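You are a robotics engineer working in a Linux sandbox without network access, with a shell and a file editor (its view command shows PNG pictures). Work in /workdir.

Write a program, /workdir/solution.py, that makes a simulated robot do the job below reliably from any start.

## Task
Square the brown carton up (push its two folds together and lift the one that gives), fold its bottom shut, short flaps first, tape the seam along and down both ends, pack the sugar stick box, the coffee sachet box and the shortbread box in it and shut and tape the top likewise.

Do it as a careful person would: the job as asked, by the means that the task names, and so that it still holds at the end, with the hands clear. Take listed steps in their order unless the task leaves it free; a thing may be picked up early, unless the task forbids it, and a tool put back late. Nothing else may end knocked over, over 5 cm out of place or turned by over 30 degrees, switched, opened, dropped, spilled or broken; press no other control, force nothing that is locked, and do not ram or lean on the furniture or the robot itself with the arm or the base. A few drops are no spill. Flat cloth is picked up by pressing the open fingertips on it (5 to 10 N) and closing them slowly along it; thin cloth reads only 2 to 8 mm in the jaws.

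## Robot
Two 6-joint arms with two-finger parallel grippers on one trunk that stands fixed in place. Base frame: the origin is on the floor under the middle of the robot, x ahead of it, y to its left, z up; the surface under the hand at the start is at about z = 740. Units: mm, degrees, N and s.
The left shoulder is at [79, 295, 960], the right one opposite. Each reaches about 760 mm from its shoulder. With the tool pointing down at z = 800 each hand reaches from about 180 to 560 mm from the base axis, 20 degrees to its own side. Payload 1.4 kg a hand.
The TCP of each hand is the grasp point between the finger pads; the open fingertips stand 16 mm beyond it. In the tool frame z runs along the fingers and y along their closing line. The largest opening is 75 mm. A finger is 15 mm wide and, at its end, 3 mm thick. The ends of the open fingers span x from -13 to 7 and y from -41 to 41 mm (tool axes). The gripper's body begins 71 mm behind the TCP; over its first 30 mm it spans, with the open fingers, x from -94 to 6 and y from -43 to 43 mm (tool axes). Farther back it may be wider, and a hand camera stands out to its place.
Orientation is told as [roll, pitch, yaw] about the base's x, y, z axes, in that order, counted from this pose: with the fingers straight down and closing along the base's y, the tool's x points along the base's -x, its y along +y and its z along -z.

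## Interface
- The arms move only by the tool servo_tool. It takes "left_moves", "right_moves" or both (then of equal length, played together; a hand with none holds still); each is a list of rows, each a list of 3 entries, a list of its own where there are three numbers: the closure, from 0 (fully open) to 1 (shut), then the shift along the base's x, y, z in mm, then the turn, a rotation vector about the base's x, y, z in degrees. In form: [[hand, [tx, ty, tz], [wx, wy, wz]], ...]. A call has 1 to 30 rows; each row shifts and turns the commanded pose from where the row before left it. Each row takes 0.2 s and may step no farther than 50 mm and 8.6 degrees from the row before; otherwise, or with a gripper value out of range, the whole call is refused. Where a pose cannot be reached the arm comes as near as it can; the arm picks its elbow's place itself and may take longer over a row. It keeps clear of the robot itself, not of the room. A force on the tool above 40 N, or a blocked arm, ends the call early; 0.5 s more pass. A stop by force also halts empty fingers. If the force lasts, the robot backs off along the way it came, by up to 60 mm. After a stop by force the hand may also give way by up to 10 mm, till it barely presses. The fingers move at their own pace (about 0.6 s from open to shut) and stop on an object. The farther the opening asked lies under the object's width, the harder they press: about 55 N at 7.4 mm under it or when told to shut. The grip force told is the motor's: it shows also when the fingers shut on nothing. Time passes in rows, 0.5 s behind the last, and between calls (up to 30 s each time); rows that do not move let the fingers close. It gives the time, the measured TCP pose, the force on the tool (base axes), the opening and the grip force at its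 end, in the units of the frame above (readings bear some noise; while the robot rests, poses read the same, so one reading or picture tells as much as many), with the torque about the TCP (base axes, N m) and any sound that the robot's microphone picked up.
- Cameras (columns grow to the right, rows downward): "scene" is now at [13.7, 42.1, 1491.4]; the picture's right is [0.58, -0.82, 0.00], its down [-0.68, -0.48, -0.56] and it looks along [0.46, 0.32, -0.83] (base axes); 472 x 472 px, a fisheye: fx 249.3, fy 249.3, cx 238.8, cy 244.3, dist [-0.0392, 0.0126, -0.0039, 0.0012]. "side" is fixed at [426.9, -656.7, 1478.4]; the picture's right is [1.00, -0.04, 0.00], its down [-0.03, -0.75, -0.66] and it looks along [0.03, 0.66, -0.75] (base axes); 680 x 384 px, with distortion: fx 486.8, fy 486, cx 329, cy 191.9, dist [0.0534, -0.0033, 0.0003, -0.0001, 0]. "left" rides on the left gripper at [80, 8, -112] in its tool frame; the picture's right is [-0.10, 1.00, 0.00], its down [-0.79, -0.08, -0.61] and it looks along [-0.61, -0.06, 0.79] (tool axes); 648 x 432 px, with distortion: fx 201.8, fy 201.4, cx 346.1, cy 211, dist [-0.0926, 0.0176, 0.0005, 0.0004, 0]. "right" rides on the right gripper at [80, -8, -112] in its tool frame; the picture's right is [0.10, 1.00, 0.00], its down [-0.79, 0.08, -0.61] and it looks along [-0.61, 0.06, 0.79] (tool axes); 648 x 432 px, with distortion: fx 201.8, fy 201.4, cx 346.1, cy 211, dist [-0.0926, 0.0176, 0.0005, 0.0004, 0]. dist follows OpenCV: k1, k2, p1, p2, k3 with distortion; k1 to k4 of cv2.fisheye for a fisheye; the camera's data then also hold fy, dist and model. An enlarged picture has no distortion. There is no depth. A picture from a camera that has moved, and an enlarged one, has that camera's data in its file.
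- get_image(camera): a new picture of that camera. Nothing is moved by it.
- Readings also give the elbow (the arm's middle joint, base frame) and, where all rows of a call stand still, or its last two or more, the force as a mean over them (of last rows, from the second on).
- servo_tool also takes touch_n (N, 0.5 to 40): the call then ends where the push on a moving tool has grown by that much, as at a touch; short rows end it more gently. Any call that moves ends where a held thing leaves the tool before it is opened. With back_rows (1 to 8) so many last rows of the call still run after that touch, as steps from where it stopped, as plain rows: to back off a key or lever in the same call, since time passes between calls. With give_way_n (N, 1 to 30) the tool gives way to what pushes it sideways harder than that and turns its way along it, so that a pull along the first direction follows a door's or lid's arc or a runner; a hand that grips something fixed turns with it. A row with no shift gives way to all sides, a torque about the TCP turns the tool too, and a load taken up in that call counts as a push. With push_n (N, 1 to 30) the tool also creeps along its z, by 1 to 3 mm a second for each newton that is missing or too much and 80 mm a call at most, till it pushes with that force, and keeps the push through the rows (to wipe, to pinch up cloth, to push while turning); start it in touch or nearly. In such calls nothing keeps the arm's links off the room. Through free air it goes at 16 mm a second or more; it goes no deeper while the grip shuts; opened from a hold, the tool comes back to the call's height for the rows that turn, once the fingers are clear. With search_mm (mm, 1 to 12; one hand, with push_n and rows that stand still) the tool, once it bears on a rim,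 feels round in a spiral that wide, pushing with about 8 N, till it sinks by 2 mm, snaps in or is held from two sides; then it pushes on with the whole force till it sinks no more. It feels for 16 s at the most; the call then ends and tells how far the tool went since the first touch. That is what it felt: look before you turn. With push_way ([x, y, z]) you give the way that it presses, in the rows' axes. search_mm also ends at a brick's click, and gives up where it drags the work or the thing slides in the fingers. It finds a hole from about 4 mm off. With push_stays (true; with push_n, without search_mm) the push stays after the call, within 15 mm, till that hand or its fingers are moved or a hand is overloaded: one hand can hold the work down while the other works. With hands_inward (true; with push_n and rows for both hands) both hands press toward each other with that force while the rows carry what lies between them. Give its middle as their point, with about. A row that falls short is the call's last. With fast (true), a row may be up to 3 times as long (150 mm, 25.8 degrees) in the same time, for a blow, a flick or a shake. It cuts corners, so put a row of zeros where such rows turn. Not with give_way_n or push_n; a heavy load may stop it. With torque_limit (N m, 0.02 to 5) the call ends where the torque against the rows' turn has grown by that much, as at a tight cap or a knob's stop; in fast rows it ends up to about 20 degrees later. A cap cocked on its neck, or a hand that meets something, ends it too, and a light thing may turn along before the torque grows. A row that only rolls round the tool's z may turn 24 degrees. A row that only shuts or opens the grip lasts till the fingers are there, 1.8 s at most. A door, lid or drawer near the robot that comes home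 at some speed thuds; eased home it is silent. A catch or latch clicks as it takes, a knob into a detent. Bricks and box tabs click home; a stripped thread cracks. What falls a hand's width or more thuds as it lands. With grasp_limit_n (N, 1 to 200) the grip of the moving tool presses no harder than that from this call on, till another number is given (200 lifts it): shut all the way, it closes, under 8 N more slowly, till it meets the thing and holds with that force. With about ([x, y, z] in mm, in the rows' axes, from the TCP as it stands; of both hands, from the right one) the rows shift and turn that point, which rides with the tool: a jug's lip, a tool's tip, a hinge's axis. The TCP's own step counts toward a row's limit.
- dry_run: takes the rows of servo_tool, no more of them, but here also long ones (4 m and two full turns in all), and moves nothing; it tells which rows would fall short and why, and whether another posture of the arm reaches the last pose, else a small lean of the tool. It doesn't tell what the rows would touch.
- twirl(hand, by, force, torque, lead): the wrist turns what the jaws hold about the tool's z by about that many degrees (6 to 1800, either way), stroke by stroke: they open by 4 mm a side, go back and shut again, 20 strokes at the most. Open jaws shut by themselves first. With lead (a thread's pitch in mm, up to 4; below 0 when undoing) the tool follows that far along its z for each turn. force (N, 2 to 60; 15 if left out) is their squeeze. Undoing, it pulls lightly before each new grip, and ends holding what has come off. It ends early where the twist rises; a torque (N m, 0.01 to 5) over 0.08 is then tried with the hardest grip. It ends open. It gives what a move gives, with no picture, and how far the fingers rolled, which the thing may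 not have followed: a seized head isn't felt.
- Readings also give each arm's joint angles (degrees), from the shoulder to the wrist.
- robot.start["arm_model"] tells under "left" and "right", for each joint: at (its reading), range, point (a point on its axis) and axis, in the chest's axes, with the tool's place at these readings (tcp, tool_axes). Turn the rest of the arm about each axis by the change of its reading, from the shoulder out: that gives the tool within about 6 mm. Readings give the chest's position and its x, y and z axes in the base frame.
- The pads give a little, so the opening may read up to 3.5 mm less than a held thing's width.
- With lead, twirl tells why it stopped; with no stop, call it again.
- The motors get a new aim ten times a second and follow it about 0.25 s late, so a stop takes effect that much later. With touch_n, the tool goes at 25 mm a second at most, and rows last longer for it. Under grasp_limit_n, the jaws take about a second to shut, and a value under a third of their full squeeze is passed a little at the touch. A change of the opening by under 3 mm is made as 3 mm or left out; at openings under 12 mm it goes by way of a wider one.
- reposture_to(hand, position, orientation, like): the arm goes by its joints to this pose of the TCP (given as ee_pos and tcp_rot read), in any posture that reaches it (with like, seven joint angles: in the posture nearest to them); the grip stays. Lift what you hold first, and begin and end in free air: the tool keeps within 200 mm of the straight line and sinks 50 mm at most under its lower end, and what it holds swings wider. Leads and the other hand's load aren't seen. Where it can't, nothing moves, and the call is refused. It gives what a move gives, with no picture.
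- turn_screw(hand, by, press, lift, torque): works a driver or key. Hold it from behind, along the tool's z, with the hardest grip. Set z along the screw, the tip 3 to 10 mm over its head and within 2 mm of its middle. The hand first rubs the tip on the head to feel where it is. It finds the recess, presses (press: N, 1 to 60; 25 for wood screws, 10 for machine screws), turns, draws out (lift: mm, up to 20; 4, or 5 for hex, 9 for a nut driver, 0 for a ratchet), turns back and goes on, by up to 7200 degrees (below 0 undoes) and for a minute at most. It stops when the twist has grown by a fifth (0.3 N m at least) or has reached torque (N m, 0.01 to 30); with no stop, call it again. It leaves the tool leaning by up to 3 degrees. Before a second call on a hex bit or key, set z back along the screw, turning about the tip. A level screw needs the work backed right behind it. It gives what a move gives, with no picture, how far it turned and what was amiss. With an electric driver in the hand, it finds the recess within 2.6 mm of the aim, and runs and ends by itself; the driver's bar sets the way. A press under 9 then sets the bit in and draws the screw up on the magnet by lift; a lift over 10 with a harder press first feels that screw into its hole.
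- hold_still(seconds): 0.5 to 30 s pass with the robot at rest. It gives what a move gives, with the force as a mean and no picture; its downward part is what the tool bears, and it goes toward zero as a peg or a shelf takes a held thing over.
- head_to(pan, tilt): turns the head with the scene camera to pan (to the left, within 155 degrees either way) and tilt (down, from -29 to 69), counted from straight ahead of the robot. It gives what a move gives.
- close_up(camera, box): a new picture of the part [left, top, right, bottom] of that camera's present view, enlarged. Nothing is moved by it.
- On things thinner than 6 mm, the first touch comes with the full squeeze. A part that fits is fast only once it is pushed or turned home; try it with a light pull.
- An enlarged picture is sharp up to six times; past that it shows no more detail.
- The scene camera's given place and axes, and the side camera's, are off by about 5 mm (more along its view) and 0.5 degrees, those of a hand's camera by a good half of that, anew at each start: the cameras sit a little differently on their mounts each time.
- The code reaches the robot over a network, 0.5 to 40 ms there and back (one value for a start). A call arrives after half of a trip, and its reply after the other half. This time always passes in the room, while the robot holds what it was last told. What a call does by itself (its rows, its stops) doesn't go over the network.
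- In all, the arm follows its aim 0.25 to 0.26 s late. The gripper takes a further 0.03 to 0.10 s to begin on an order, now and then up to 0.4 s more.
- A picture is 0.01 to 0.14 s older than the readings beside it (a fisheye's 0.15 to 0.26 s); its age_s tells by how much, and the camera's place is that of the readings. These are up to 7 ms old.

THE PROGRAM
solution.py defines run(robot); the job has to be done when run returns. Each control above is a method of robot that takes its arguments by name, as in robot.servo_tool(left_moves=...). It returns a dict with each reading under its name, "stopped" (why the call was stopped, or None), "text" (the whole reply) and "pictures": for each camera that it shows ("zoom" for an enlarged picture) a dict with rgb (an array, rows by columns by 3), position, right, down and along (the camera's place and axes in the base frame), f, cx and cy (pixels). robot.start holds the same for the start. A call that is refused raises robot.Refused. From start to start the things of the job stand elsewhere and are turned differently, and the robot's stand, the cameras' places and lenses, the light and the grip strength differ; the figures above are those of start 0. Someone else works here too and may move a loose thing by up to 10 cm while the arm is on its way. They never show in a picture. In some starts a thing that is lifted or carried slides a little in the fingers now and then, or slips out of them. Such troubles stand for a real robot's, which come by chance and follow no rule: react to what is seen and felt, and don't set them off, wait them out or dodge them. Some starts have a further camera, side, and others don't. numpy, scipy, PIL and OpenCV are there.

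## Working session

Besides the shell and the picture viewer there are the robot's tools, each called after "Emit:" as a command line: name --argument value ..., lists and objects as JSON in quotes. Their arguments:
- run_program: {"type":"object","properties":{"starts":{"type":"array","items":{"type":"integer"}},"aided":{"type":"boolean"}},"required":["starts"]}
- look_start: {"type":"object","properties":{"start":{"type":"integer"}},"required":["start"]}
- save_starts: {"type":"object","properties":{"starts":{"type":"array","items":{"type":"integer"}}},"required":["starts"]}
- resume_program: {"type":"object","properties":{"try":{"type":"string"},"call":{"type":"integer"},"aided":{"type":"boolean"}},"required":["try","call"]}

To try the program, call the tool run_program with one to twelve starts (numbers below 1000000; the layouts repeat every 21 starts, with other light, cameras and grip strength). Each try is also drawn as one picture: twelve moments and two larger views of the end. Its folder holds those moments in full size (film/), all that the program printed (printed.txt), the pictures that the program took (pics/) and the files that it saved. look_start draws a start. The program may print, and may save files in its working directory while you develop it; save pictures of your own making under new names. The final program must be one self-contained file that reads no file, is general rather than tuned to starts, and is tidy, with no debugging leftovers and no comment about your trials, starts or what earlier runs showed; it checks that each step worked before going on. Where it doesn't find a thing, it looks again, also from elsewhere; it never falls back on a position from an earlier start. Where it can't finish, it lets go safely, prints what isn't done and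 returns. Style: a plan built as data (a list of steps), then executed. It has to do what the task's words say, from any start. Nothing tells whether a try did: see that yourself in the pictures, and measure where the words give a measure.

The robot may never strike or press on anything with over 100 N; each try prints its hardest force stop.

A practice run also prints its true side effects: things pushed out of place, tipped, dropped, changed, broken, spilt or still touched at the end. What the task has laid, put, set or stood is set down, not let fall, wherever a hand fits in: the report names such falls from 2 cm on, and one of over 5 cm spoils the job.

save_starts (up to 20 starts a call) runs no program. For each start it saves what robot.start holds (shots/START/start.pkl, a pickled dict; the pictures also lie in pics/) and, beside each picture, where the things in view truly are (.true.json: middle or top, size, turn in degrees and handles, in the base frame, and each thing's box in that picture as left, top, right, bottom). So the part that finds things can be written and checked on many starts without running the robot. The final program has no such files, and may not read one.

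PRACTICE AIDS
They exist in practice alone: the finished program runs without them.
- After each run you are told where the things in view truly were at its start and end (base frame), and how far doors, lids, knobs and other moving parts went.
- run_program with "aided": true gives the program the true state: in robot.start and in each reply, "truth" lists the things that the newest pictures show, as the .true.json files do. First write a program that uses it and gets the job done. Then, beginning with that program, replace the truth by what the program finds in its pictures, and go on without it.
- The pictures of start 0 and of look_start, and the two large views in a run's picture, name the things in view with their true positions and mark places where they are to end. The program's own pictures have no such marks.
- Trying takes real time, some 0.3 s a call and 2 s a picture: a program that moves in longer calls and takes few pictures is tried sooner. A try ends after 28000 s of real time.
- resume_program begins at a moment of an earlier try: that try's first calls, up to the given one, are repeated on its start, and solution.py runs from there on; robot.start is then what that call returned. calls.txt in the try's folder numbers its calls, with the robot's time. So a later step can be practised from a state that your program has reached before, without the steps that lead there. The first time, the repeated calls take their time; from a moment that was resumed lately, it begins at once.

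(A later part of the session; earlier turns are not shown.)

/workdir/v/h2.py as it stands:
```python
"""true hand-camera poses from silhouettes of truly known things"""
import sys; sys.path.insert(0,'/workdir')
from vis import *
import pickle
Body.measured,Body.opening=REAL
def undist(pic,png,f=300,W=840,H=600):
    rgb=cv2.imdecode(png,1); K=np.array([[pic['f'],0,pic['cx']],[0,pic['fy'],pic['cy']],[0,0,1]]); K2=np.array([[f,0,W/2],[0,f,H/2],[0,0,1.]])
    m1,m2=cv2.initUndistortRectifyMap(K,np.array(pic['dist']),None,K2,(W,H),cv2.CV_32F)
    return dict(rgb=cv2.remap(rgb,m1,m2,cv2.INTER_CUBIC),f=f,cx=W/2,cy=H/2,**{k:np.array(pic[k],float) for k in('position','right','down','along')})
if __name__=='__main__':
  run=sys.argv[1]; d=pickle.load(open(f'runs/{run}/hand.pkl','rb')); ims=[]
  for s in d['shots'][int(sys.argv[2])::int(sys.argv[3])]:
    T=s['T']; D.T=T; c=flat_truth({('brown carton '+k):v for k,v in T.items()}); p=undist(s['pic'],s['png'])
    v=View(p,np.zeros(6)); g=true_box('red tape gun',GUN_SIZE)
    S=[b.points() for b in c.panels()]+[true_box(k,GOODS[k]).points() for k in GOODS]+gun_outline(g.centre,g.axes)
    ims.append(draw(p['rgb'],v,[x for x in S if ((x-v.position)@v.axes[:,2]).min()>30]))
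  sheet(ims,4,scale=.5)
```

```bash
cd /workdir; cat v/h3.py; echo ------; cat v/h9.py; echo -----; cat v/h4.py; echo ----; cat v/x4.py
```

```text
import sys; sys.path.insert(0,'/workdir'); sys.path.insert(0,'/workdir/v')
from h2 import *
def solids(T):
    D.T=T; c=true_carton(); c=Carton(c.x,c.y,c.yaw,90.,2.); g=true_box('red tape gun',GUN_SIZE)
    if 'left wall' in T and 'right wall' in T: c=flat_truth({('brown carton '+k):v for k,v in T.items()})
    return c,{k:true_box(k,GOODS[k]) for k in GOODS},g
def fitcam(p,c,G,g,own):
    v=View(p,np.zeros(6)); ring=on_table(c.x,c.y+120,0,(330,700,1)).points(9); ring=ring[((ring-v.position)@v.axes[:,2])>60]
    px=v.pixels(ring).astype(int); ok=(px>=0).all(1)&(px<[840,600]).all(1); px=px[ok]; ring=ring[ok]
    things=[*c.panels(),*G.values(),g]; free=np.min([b.distance(ring) for b in things],0)>25; px=px[free&~own[px[:,1],px[:,0]]]
    return v,px
def front(v,S): return [x for x in S if ((x-v.position)@v.axes[:,2]).min()>50]
run=sys.argv[1]; d=pickle.load(open(f'runs/{run}/hand.pkl','rb')); ims=[]; out=[]
Tall={}
for s in d['shots']: Tall.update(s['T'])
c,G,g=solids(Tall); print(cstr(c))
for side in sorted({s['side'] for s in d['shots']}):
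    SS=[s for s in d['shots'] if s['side']==side]; P=[undist(s['pic'],s['png']) for s in SS]
    own=cv2.dilate(np.uint8(np.percentile([p['rgb'][...,0] for p in P],75,axis=0)<95),np.ones((7,7)))>0
    VV=[fitcam(p,c,G,g,own) for p in P]
    wood=np.median(np.concatenate([np.c_[v.tone[px[:,1],px[:,0]],v.light[px[:,1],px[:,0]]] for v,px in VV]),0)
    for s,p,(v,_) in zip(SS,P,VV):
        v.wood=wood; v.__dict__['hidden']=own
        card=np.clip((v.tone-wood[:2])@[1,-.45]/.019-1,-1,1); card=np.select([own,v.shows('grey'),v.shows('wood','card')],[0,-1,card],0)
        terms=[(card,[b.points() for b in c.panels()])]+[(v.colouring(GC[k]),[G[k].points()]) for k in G]+[(v.colouring('red','orange'),gun_outline(g.centre,g.axes))]
        terms=[(np.where(own,0,e).astype(np.float32),front(v,S)) for e,S in terms]; terms=[t for t in terms if t[1]]
        def score(m):
            v.remount(m); return sum(v.total(e,S) for e,S in terms)-3*((m/[5,5,5,2,2,2])**2).sum()
        m,_=climb(lambda r:score(np.r_[0,0,0,r]),np.zeros(3),[3.,3,3],120); m=np.r_[0,0,0,m]
        for st in (6,4,2): m,t=climb(lambda x:score(x/[1,1,1,5,5,5]),m*[1,1,1,5,5,5],np.full(6,float(st)),400); m=m/[1,1,1,5,5,5]
        v.remount(m); area=sum((v.cover(S)*~own).sum() for e,S in terms)
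        out.append(dict(side=side,reading=s['reading'],given=v.given,true=(v.position,v.axes),q=t/area,cmd=s['cmd']))
        ims.append(draw(p['rgb'],v,sum([S for e,S in terms],[])))
pickle.dump(out,open(f'runs/{run}/true.pkl','wb')); print(min(o['q'] for o in out))
if len(sys.argv)>2: sheet(ims[::3],4,scale=.5)
------
import sys; sys.path.insert(0,'/workdir'); sys.path.insert(0,'/workdir/v')
from h4 import *
import os
ims=[]
_tot=View.total
def tot(s,e,S): D.v=s; D.e=e if e.min()<0 else D.e; return _tot(s,e,S)
View.total=tot
for run in sys.argv[1:]:
    d=pickle.load(open(f'runs/{run}/hand.pkl','rb')); c,G,g=[unplain(d[k]) for k in('carton','goods','gun')]
    T={}
    for s in d['shots']: T.update(s['T'])
    D.T=T; tc=flat_truth({('brown carton '+k):v for k,v in T.items()}); tG={k:true_box(k,GOODS[k]) for k in GOODS}; tg=true_box('red tape gun',GUN_SIZE)
    print('things err',np.array([c.x-tc.x,c.y-tc.y,c.yaw-tc.yaw]),*[(G[k].centre-tG[k].centre)[:2] for k in G],(g.centre-tg.centre)[:2])
    if os.environ.get('TRUE'): c,G,g=tc,tG,tg
    S=[b.points() for b in c.panels()+list(G.values())]+gun_outline(g.centre,g.axes)
    for side in ('left','right'):
        A,R=load(run,side); out=[]; t0=time.time()
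        for s,r in zip([s for s in d['shots'] if s['side']==side],R):
            b=Body(Fake()); b.reading=s['reading']; b.call=lambda *a,**k:{'pictures':{side:dict({k:np.array(v) if isinstance(v,list) else v for k,v in s['pic'].items()},rgb=cv2.imdecode(s['png'],1))}}
            e=RealEyes(b).hand_error(A,S)
            if e is None: print('none'); continue
            out.append(np.r_[e[0]-np.r_[r['t'].p-r['m'].p,turn_between(r['m'].R,r['t'].R)],np.sqrt(np.trace(e[1][:3,:3]))])
            ims.append((np.linalg.norm(out[-1][:3]),draw(np.dstack([np.clip(128+127*D.e,0,255)]*3).astype(np.uint8),D.v,[x for x in S if ((x-D.v.position)@D.v.axes[:,2]).min()>50],(255,0,0))))
        out=np.array(out); print(run,side,'diff mean',out.mean(0),'sd',out.std(0),'max',np.linalg.norm(out[:,:3],axis=1).max().round(1),'%.1fs'%((time.time()-t0)/16))
ims.sort(key=lambda x:-x[0]); sheet([i[1] for i in ims[:8]],4,scale=.45,labels=[round(i[0]) for i in ims[:8]])
-----
import sys; sys.path.insert(0,'/workdir'); sys.path.insert(0,'/workdir/v')
from h2 import *
def load(run,side):
    A=Arm(side); R=[]
    for o in pickle.load(open(f'runs/{run}/true.pkl','rb')):
        if o['side']!=side: continue
        b=Body(Fake()); b.reading=o['reading']; m=b.measured(b.left if side=='left' else b.right)
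        (p0,A0),(p1,A1)=o['given'],o['true']; dR=A1@np.linalg.inv(A0); dR=Rotation.from_matrix(dR).as_matrix()
        t=Pose(p1+dR@(m.p-p0),dR@m.R); q=A.joints(m); _,_,pl,ax=A.chain(q)
        com=m.p+m.R@[-35,0,-95]; tau=(ax*np.cross((com-pl)/1000,-Z*9.81)).sum(1)
        R.append(dict(m=m,t=t,q=q,dq=A.joints(t)-q,tau=tau,cam=(p0,A0),tcam=(p1,A1),cmd=Pose(*o['cmd'])))
    return A,R
if __name__=='__main__':
  for run in sys.argv[1:]:
    for side in ('left','right'):
        A,R=load(run,side); E=np.array([r['t'].p-r['m'].p for r in R]); C=np.array([r['m'].p-r['cmd'].p for r in R])
        print(run,side,'tcp err mean',E.mean(0),'sd',E.std(0),'max',np.linalg.norm(E,axis=1).max().round(),'| read-cmd',C.mean(0),C.std(0))
        if run==sys.argv[1]:
            for r in R: print('  ',r['q'].round(),'dq',r['dq'],'tau',(r['tau'][3:]*10).round(0),'e',(r['t'].p-r['m'].p).round())
----
def collect(self):
    b=self.body; out=[]; arm=self.left
    q0=arm.joints(Pose(np.array([330,120,980.]),tilted(-40,10),OPEN)); print(q0)
    self.travel(arm,Pose(*arm.chain(q0)[:2],OPEN))
    for j,step in enumerate((7,5,7,8,9,15)):
        for k in (1,2,1,0,-1,-2,-1,0):
            q=q0.copy(); q[j]+=k*step; pose=Pose(*arm.chain(q)[:2],OPEN); self.go(arm,pose)
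            b.wait(.5); pic=b.call('get_image',camera=arm.side)['pictures'][arm.side]
            out.append(dict(side=arm.side,pic={k:v for k,v in pic.items() if k!='rgb'},png=cv2.imencode('.png',pic['rgb'])[1],reading={k:v for k,v in b.reading.items() if k not in('pictures','truth','text')},T=dict(D.T),cmd=(pose.p,pose.R)))
    pickle.dump(dict(shots=out),open('hand.pkl','wb'))
PLAN[1].action=collect
```

```bash
cd /workdir; cat src/c_things.py src/f_run.py; sed -n 1,420p src/e_job.py
```

```text
# ---------------------------------------------------------------- the goods and the tape gun

GOODS = {'sugar stick box': (125, 52, 36), 'coffee sachet box': (115, 54, 40), 'shortbread box': (135, 50, 34)}
GOODS_WEIGHT = 2.2
GUN_SIZE = np.array([307, 125, 58.0])
GUN_GRIP, GUN_ROLL, GUN_ROLLER, GUN_MASS = np.array([[-45, -19, 0], [37, 9.5, 0], [141.5, -50.5, 0], [30, 0, -3]])
GUN_WEIGHT, ROLLER_RADIUS = 4.0, 12.0
GUN_BALLS = np.array([(37 + 26 * c, 9.5 + 26 * s, 0, 32) for c, s in map(cos_sin, range(0, 360, 60))]
                     + [(u, -19, 0, 17) for u in (-138, -108, -78)] + [(130, -40, 0, 28), (100, -30, 0, 30)])
FROM_BEHIND = rot(Y, -40) @ DOWN
FROM_AHEAD = rot(Y, -15) @ pointing(-Z, X)


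def on_table(x, y, yaw, size):
    return Box(np.array([x, y, TABLE + size[2] / 2]), rot(Z, yaw), np.array(size, float))


def place_of(box):
    return [*box.centre[:2], heading(box.axes[:, 0])]


def gun_outline(centre, axes):
    """The roll, the tape from it round the roller, and the handle."""
    def drum(u, v, radius):
        return np.array([[u + radius * c, v + radius * s, w] for c, s in map(cos_sin, range(0, 360, 18)) for w in (-24, 28)])

    handle = Box(np.array([-88, -19, 0]), np.eye(3), np.array([130, 20, 28]))
    return [centre + part @ axes.T for part in (drum(*GUN_ROLL[:2], 53), np.r_[drum(*GUN_ROLLER[:2], 12), drum(48, -42, 1)], handle.points())]


def gun_grasp(gun, hold):
    return Pose(gun.centre + gun.axes @ GUN_GRIP, gun.axes @ hold)


def in_hand(points, hold):
    """Points of the gun in the axes of the hand that holds it."""
    return (points - GUN_GRIP) @ hold


def hanging(draw, lean):
    """The gun's axes, roller down, with its handle leaning toward the way it is drawn."""
    c, s = cos_sin(lean)
    u, v = -Z * c - draw * s, Z * s - draw * c
    return np.c_[u, v, np.cross(u, v)]
TRIES = 5


def run(robot):
    job, steps, troubles = Job(robot), list(PLAN), Counter()
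    while steps:
        step = steps[0]
        try:
            step.action(job)
            del steps[0]
        except Trouble as trouble:
            print(f'Could not {step.name}: {trouble}.')
            job.let_go()
            troubles[step] += 1
            if troubles[step] == TRIES:
                print('Not done:', ', '.join(step.name for step in dict.fromkeys(steps)) + '.')
                return
            steps[:0] = step.lead_up
    print('The carton is packed and taped.')


# ---------------------------------------------------------------- the job

def close_to(pose, other, distance=10.0, angle=5.0):
    return np.linalg.norm(pose.p - other.p) < distance and np.linalg.norm(turn_between(pose.R, other.R)) < angle


def wedge(carton, pitch, lean):
    """Fingers coming down from over the carton's left end, closing across it."""
    return rot(carton.a, pitch) @ rot(carton.n, -lean) @ pointing(-Z, -carton.a)


def on_left_flap(carton, angle, force=0.0, gap=0.0):
    radius, pitch, lean, swing = lookup(angle, [(30, 69, 16, 38, 16), (60, 65, 14, 38, 12), (90, 62, 8, 35, 5), (120, 64, 2, 30, 0), (150, 70, 0, 26, 0)])
    return pressing(carton.flap('left'), angle, radius, 0 * Z, rot(Z, swing) @ wedge(carton, pitch, lean), force, gap, 0.75)


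def on_right_flap(carton, angle, force=0.0, gap=0.0):
    direction, tilt, roll = lookup(angle, [(10, 78, 26, -62), (98, 100, 18, -75)])
    return pressing(carton.flap('right'), angle, 62, 46 * carton.n, tilted(carton.yaw + direction, tilt, roll), force, gap)


def on_front_flap(carton, angle, force=0.0, gap=0.0):
    return pressing(carton.flap('front'), angle, np.interp(angle, (30, 90), (66, 58)), 60 * carton.a, tilted(carton.yaw + 115, 42), force, gap)


def on_back_flap(carton, angle, force=0.0, gap=0.0):
    """Parted jaws, the farther finger on the back flap and the nearer one over the front flap."""
    flap, spot = carton.flap('back'), np.array([0, 26, 14.0])
    point = flap.hinge - 75 * carton.a + 61 * flap.along(angle) + (4 + gap) * flap.outward(angle)
    return placed(point, wedge(carton, -8, 44), spot, PARTED).pushing(-flap.outward(angle) * force * 72 / 61, spot)


def over_both_flaps(carton, pitch=0.0):
    return placed(carton.on_top(-75, 0, 6), wedge(carton, pitch, 42), grip=PARTED)


def by_long_flap(carton, side, angle=0.0):
    return pinching(carton.flap(side), angle, -103 * carton.a, 68 * carton.a, 65)


def by_handle(carton, angle=0.0):
    """The grasp on the back flap by which the open carton is held and carried."""
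    return pinching(carton.flap('back'), angle, -30 * carton.a, 55 * carton.a, 66)


def by_right_flap(carton, angle=0.0):
    return pinching(carton.flap('right'), angle, 0 * Z, 35 * carton.n)


def box_grasp(box, way, lean):
    """Jaws across a box, the fingers leaning along it, one way or the other."""
    along = way * box.axes[:, 0]
    R = rot(np.cross(Z, along), -lean) @ pointing(-Z, -along)
    return Pose(box.centre + (box.size[2] / 2 - 8) * Z - 8 * along, R, OPEN)


def dragging(arm, point, force=0 * Z):
    """One fingertip of the parted jaws on top of a thing, the arm stretched as need be."""
    R, spot = tilted(heading(point - arm.base), 25, -55 * arm.sign), TIP + [0, 17 * arm.sign, 0]
    return arm.eased(placed(point, R, spot, 0.6), spot, 12).pushing(force, spot)


def towing(box, way, direction):
    """The path of a fingertip that tows a box by one end. It swings round gently, as a pull across the box would tip it."""
    axis = heading(way * box.axes[:, 0])
    swing = np.clip(wrapped(direction - axis), -45, 45)
    points = [box.centre + box.axes @ [way * (box.size[0] / 2 - 26), -way * swing / 5, box.size[2] / 2]]
    for _ in range(10):
        swing = np.clip(wrapped(direction - axis), -45, 45)
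        points.append(points[-1] + 20 * toward(axis + swing))
        axis += swing / 4
    return points


# where the carton stands to be folded and packed, where to be taped, and where it lies to be stood up
FOLDING_PLACE, TAPING_PLACE, LYING_PLACE = Carton(440, -80, -42), Carton(440, -80, -35), Carton(466, -77, -45, 90)
# how far the roller lies across the seam from where the joints tell, by the gun's lean
WRIST_GIVE = [(-22, -8), (12, 0), (35, 3), (54, 9)]
FACING = -8
BRACE = 0.85
PACKING_LEAN = 22
LEANS = (PACKING_LEAN, 30, 42, 6)
# where each box goes: across the carton, how far the hand leans off the wall, and on which other box
PACKING = {'sugar stick box': (37, 8, None), 'coffee sachet box': (-33, -7, None), 'shortbread box': (-30, -4, 'coffee sachet box')}


class Job:
    def __init__(self, robot):
        self.body = Body(robot)
        self.left, self.right = self.body.arms
        self.go, self.move = self.body.go, self.body.move
        self.eyes = Eyes(self.body)
        self.room = self.carton = self.gun = self.gun_home = self.gun_hold = self.gun_in_hand = self.box_in_hand = None
        self.goods, self.packed, self.strokes = {}, {}, 0
        self.offset = self.trim = 0 * Z

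    # ------------------------------------------------------------ looking and getting there

    def obstacles(self):
        things = [self.gun, *self.goods.values(), *(self.room.fixtures if self.room else [])]
        return [box for box in things if box is not None] + (self.carton.panels() if self.carton else [])

    def travel(self, arm, goal):
        self.body.travel(arm, goal, self.obstacles())

    def park(self, *arms):
        for arm in arms or self.body.arms:
            goal = Pose(np.array([260, -520.0 * arm.sign, 980]), tilted(-25 * arm.sign, 25), OPEN)
            if not close_to(arm.pose, goal):
                self.travel(arm, goal)

    def gripping(self, arm):
        return arm.aim.grip == SHUT and self.body.opening(arm) > 1.2

    def idle(self, arm):
        return not arm.pose.wrench.any() and not self.gripping(arm)

    def search(self, what, see, known):
        """What a look finds. Failing that, look all over the table and from elsewhere, idle hands out of the way."""
        thing = see(not known)
        for pan in (FACING, FACING + 25, FACING - 25):
            if thing is not None:
                return thing
            for arm in filter(self.idle, self.body.arms):
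                self.park(arm)
            self.eyes.face(pan)
            thing = see(True)
            if pan != FACING:
                self.eyes.face(FACING)
        if thing is None:
            raise Trouble(f'the {what} is not to be seen')
        return thing

    def see_carton(self):
        self.carton = self.search('carton', partial(self.eyes.carton, self.carton), self.carton)
        return self.carton

    def see_gun(self):
        self.gun = self.search('tape gun', partial(self.eyes.gun, self.gun), self.gun)
        return self.gun

    def see_goods(self):
        guesses = {name: self.goods.get(name) for name in GOODS if name not in self.packed}
        self.goods = self.search(' or '.join(guesses), partial(self.eyes.goods, guesses), all(guesses.values()))
        return self.goods

    def approach(self, see, poses):
        """Bring hands to their poses by a thing, and follow it if it has been moved meanwhile."""
        for _ in range(5):
            thing = see()
            behind = {arm: pose for arm, pose in poses(thing).items() if not close_to(arm.pose, pose, 15, 7)}
            if not behind:
                return thing
            for arm, pose in behind.items():
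                self.travel(arm, pose)
        raise Trouble('the thing does not stay in its place')

    def rise(self, arm):
        """Lift a hand that is in or by the carton straight up over its flaps."""
        if self.carton and np.linalg.norm((arm.pose.p - self.carton.centre)[:2]) < 170:
            self.go(arm, arm.eased(arm.pose.shifted(max(0, self.carton.centre[2] + 175 - arm.pose.p[2]) * Z)))

    def let_go(self):
        """Put down what the hands hold, and take them clear."""
        for arm in self.body.arms[::-1]:
            pose, push = self.body.measured(arm).gripping(arm.aim.grip), arm.pose.wrench[:3]
            if self.body.opening(arm) < 12:
                arm.unload()
            with suppress(Trouble):
                if len(arm.load):
                    self.go(arm, arm.bearing(pose), arm.bearing(arm.eased(pose.shifted(70 * Z))))
                elif self.gripping(arm):
                    self.go(arm, pose, *[pose.gripping(HALF)] * 2, arm.eased(pose.gripping(HALF).backed(70)))
                else:
                    self.go(arm, pose, arm.eased(pose.shifted(-70 * unit(push)) if push.any() else pose.backed(70)))
                self.rise(arm)
            if len(arm.load):
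                with suppress(Trouble):
                    self.rest_gun() if arm is self.right else self.put_box(*self.box_in_hand)
        for arm in self.body.arms:
            with suppress(Trouble):
                self.park(arm)

    def together(self, stages, **options):
        """Lead both hands through stages, each of which has a pose for either."""
        self.move({arm: [stage[arm] for stage in stages] for arm in self.body.arms}, **options)

    def settle(self, arm, pose):
        """Correct the aim until the hand has really got to a pose; gives the correction."""
        shift = np.zeros(3)
        for _ in range(3):
            self.go(arm, pose.shifted(shift), step=12)
            error = pose.p - self.body.measured(arm).p
            if np.linalg.norm(error) < 4:
                break
            if np.linalg.norm(error) > 30:
                raise Trouble(f'the {arm.side} hand is held back')
            shift = shift + error
        return shift

    # ------------------------------------------------------------ holding flaps

    def shut_on_flap(self, arm, *path):
        try:
            self.go(arm, *path, grasp_limit_n=200)
        except Slipped:
            self.go(arm, path[-1], step=10)
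        if not 1.2 < self.body.opening(arm) < 6:
            raise Trouble(f'the {arm.side} hand has not got the flap (jaws at {self.body.opening(arm)} mm)')

    def take_flap(self, arm, pose):
        self.go(arm, pose.backed(70).gripping(OPEN), pose.gripping(OPEN))
        self.shut_on_flap(arm, pose.gripping(HALF), pose)

    def leave_flap(self, arm, back=80):
        pose = arm.pose.relaxed().gripping(0.55)
        self.go(arm, arm.pose.relaxed(), pose, pose, pose.backed(back))

    def bend(self, arm, grasp, start, end):
        self.go(arm, *[grasp(angle) for angle in np.linspace(start, end, 6)[1:]], turn=4.5)

    def crease(self, side, start):
        """Bend the long flap in the left hand so far in, and for so long, that it stays half shut."""
        grasp = partial(by_long_flap, self.carton, side)
        self.bend(self.left, grasp, start, 66)
        self.carton.flaps[side] = 37.0
        self.body.wait(10)
        self.bend(self.left, grasp, 66, 38)
        self.leave_flap(self.left, 75)

    def push_flap(self, arm, touch, start, end, brace=BRACE):
        """Push a flap over as hard as it takes, while the other hand holds the carton against a share of the push."""
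        base = self.body.arms[arm is self.left]
        holding, shift, extra = base.pose, 0 * Z, 0.0
        rest = self.body.measured(base).p
        self.go(arm, touch(start, 0, 4), step=8)
        for angle in np.linspace(start, end, round((end - start) / 12) + 1):
            for _ in range(3):
                pose = touch(angle, np.interp(angle - start, (0, 12 + start / 2, 45, 120), (3.5, 8.5, 8.5, 5)) + extra)
                against = holding.pushing(-brace * pose.wrench[:3] * [1, 1, 0], holding.R.T @ (pose.p + pose.R @ TIP - holding.p))
                self.move({arm: [pose.shifted(shift)], base: [against]}, step=10)
                lag = pose.p - self.body.measured(arm).p + self.body.measured(base).p - rest
                push = unit(pose.wrench[:3])
                behind = lag @ push
                if np.linalg.norm(lag - min(behind, 0) * push) > 35:
                    raise Trouble('the flap is stuck')
                extra = np.clip(extra + behind / 6, -2, 5) if angle > start else 0.0
                shift = 0.8 * shift + 0.5 * (lag - behind * push)
                if behind < 8:
                    break
        self.go(base, holding)
        return shift

    # ------------------------------------------------------------ steps

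    def survey(self):
        self.park()
        self.eyes.face(FACING)
        self.eyes.learn_wood()
        self.eyes.calibrate()
        self.room = self.eyes.room()
        self.see_carton()
        self.see_goods()
        self.see_gun()

    def best_grasp(self, box, leans, others):
        """The way and lean at which the left hand takes a box best, or None."""
        left, rated = self.left, []
        for way, lean in ((way, lean) for lean in leans for way in (1, -1)):
            pose = box_grasp(box, way, lean)
            reach = min(left.margin(pose.shifted(height * Z)) for height in (0, 70))
            if reach > 6:
                room = left.clearance([left.joints(pose)], OPEN, others, np.array([[0, 0, 0, 0]]))[0]
                rated.append((min(reach, 20) + 3 * min(room, 6) - abs(lean - PACKING_LEAN) / 10, room, way, lean))
        return max(rated)[2:] if rated and max(rated)[1] > -6 else None

    def others(self, name):
        return [box for box in self.obstacles() if box is not self.goods[name]]

    def squaring_place(self):
        """The nearest place of the flat carton at which both hands have room to square it up."""
        carton, nearest = self.carton, max(415, self.room.front + 100)
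        return replace(carton, x=np.clip(carton.x, nearest, 450),
                       y=np.clip(carton.y, -240, -195), yaw=np.clip(carton.yaw, -80, -76))

    def work_space(self):
        """Boxes that cover the table where the carton is going to be handled, and where goods are to be towed."""
        carton, boxes = self.carton, []
        for box in self.goods.values():
            if self.best_grasp(box, LEANS, []) is None:
                way = heading(self.left.base - box.centre)
                boxes.append(on_table(*(box.centre + 100 * toward(way))[:2], way, (200, 130, 100)))
        if carton.corner < 60:
            place = self.squaring_place()
            stages = [carton.between(place, k) for k in (0, .5, 1)]
            boxes += [on_table(stage.x, stage.y, stage.yaw, (LENGTH + WIDTH + 20, 290, 100)) for stage in stages]
            boxes.append(on_table(*place.at(-LENGTH)[:2], place.yaw, (90, 110, 100)))
            carton = place.standing_at(place.at(-WIDTH / 2 - 14))
        stages = [carton.between(FOLDING_PLACE, k) for k in (0, .5, 1)]
        return boxes + [on_table(stage.x, stage.y, stage.yaw, (LENGTH + 50, 280, 100)) for stage in stages]

    def well_placed(self, box, others):
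        return (min(space.distance(box.points(4)).min() for space in self.work_space()) > 0
                and self.best_grasp(box, [PACKING_LEAN], others) is not None)

    def free_places(self, name):
        """Places for a box where it is out of the way and easy to take, the nearest first."""
        box, others, places = self.goods[name], self.others(name), []
        for x in np.arange(self.room.front + 50, 600, 25):
            for y in np.arange(100, self.room.left - 50, 25):
                for yaw in (0, -45, -90, 45):
                    place = on_table(x, y, yaw, box.size)
                    roomy = on_table(x, y, yaw, box.size + [30, 75, 0]).points(5)
                    corners = place.points()
                    if (corners[:, 0].min() > self.room.front + 20 and corners[:, 1].max() < self.room.left - 20
                            and all(other.distance(roomy).min() > 0 for other in others)):
                        places.append(place)
        places.sort(key=lambda place: np.linalg.norm(place.centre - box.centre))
        return (place for place in places if self.well_placed(replace(place, size=place.size + [30, 30, 0]), others))

    def take_box(self, name, leans):
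        """Lift a box with the left hand, aiming aside if a finger lands on it; gives the lean of the grasp."""
        left = self.left

        def grasp(goods):
            choice = self.best_grasp(goods[name], leans, self.others(name))
            if choice is None:
                raise Trouble(f'the {name} cannot be taken where it is')
            return choice

        goods = self.approach(self.see_goods, lambda goods: {left: box_grasp(goods[name], *grasp(goods)).shifted(70 * Z)})
        box, choice = goods[name], grasp(goods)
        for aside in (0, 10, -10):
            pose = box_grasp(box, *choice).shifted(aside * box.axes[:, 1])
            self.go(left, left.pose.shifted((pose.p - left.pose.p + 45 * Z) * Z), pose.shifted(45 * Z), pose, step=14)
            if self.body.measured(left).p[2] < pose.p[2] + 12:
                break
        self.go(left, pose.gripping(SHUT), grasp_limit_n=18)
        if abs(self.body.opening(left) + 2 - box.size[1:]).min() > 6:
            self.go(left, pose, pose, pose.shifted(70 * Z))
            raise Trouble(f'the left hand has not got the {name}')
        balls = box.centre + np.outer((-40, 0, 40), box.axes[:, 0])
        left.load = np.c_[(balls - pose.p) @ pose.R, [28] * 3]
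        left.weight, left.mass_centre = GOODS_WEIGHT, left.load[1, :3]
        self.box_in_hand = name, self.goods.pop(name), choice[1]
        self.go(left, left.bearing(pose.gripping(SHUT).shifted(70 * Z)), step=15)
        return choice[1]

    def set_box_down(self, pose, nudge=0 * Z):
        left = self.left
        pose = pose.gripping(SHUT)
        above = left.eased(pose.shifted(45 * Z), spare=16)
        shift = self.settle(left, left.bearing(above))
        self.go(left, *[left.bearing(left.eased(pose.shifted(shift + 10 * Z + way))) for way in (0, nudge)],
                left.eased(pose.shifted(shift * [1, 1, 0] + nudge - 3 * Z)), step=8)
        left.unload()
        pose = left.pose.gripping(1 - (self.body.opening(left) + 13) / JAWS)
        self.go(left, pose, pose, pose, above.gripping(pose.grip), step=12)

    def put_box(self, name, place, lean):
        """Set the box in the left hand down on the table."""
        left, poses = self.left, [box_grasp(place, way, lean) for way in (1, -1)]
        pose = max(poses, key=lambda pose: min(left.margin(pose), left.margin(pose.shifted(70 * Z))))
        self.travel(left, pose.gripping(SHUT).shifted(70 * Z))
        self.set_box_down(pose)
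        self.goods[name] = place

    def drag_nearer(self, name):
        """Tow a box that is out of reach toward the left arm by a fingertip on its top."""
        def plan(goods):
            box, others, rated = goods[name], self.others(name), []
            for arm, way, aside in product(self.body.arms, (1, -1), range(-75, 76, 15)):
                points = towing(box, way, heading(self.left.base - box.centre) + aside)
                for count, point in enumerate(points, 1):
                    if (min(arm.margin(dragging(arm, point + height * Z)) for height in (0, 50)) < 6
                            or min(other.distance(point - 20 * Z) for other in others) < 40):
                        break
                    if count > 3:
                        rated.append((max(np.linalg.norm((point - self.left.base)[:2]), 470) + 2 * count, arm, points[:count]))
            if not rated:
                raise Trouble(f'the {name} is out of reach')
            return min(rated, key=lambda option: option[0])[1:]

        def waiting(goods):
            arm, points = plan(goods)
            return {arm: dragging(arm, points[0] + 50 * Z)}

        arm, points = plan(self.approach(self.see_goods, waiting))
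        self.go(arm, dragging(arm, points[0] + 8 * Z), dragging(arm, points[0], -8 * Z), step=9)
        self.go(arm, *[dragging(arm, point, 3 * unit(point - last) - 8 * Z) for last, point in zip(points, points[1:])], step=12)
        self.go(arm, dragging(arm, points[-1]), dragging(arm, points[-1] + 50 * Z))

    def tidy_goods(self):
        """Move the goods that are in the carton's way or out of reach."""
        for _ in range(12):
            goods = self.see_goods()
            astray = [name for name, box in goods.items() if not self.well_placed(box, self.others(name))]
            if not astray:
                return
            astray.sort(key=lambda name: np.linalg.norm(goods[name].centre - self.left.base))
            handy = [name for name in astray if self.best_grasp(goods[name], LEANS, self.others(name))]
            name, place = next(((name, place) for name in handy for place in self.free_places(name)), (None, None))
            if name:
                self.put_box(name, place, self.take_box(name, LEANS))
            elif handy == astray:
                raise Trouble(f'there is no room for the {astray[0]}')
            else:
                self.drag_nearer(next(name for name in astray if name not in handy))
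            self.park()
        raise Trouble('the goods are not ready')

    def put_in(self, name):
        """Set a box down at the right end of the carton, clear of the left flap; gives the height at which its top then lies over the floor."""
        left, (across, roll, under) = self.left, PACKING[name]
        self.take_box(name, [PACKING_LEAN])
        carton, size, floor = self.see_carton(), GOODS[name], self.packed.get(under, 0)
        top = floor + size[1] + size[2] - self.body.opening(left) - 2
```

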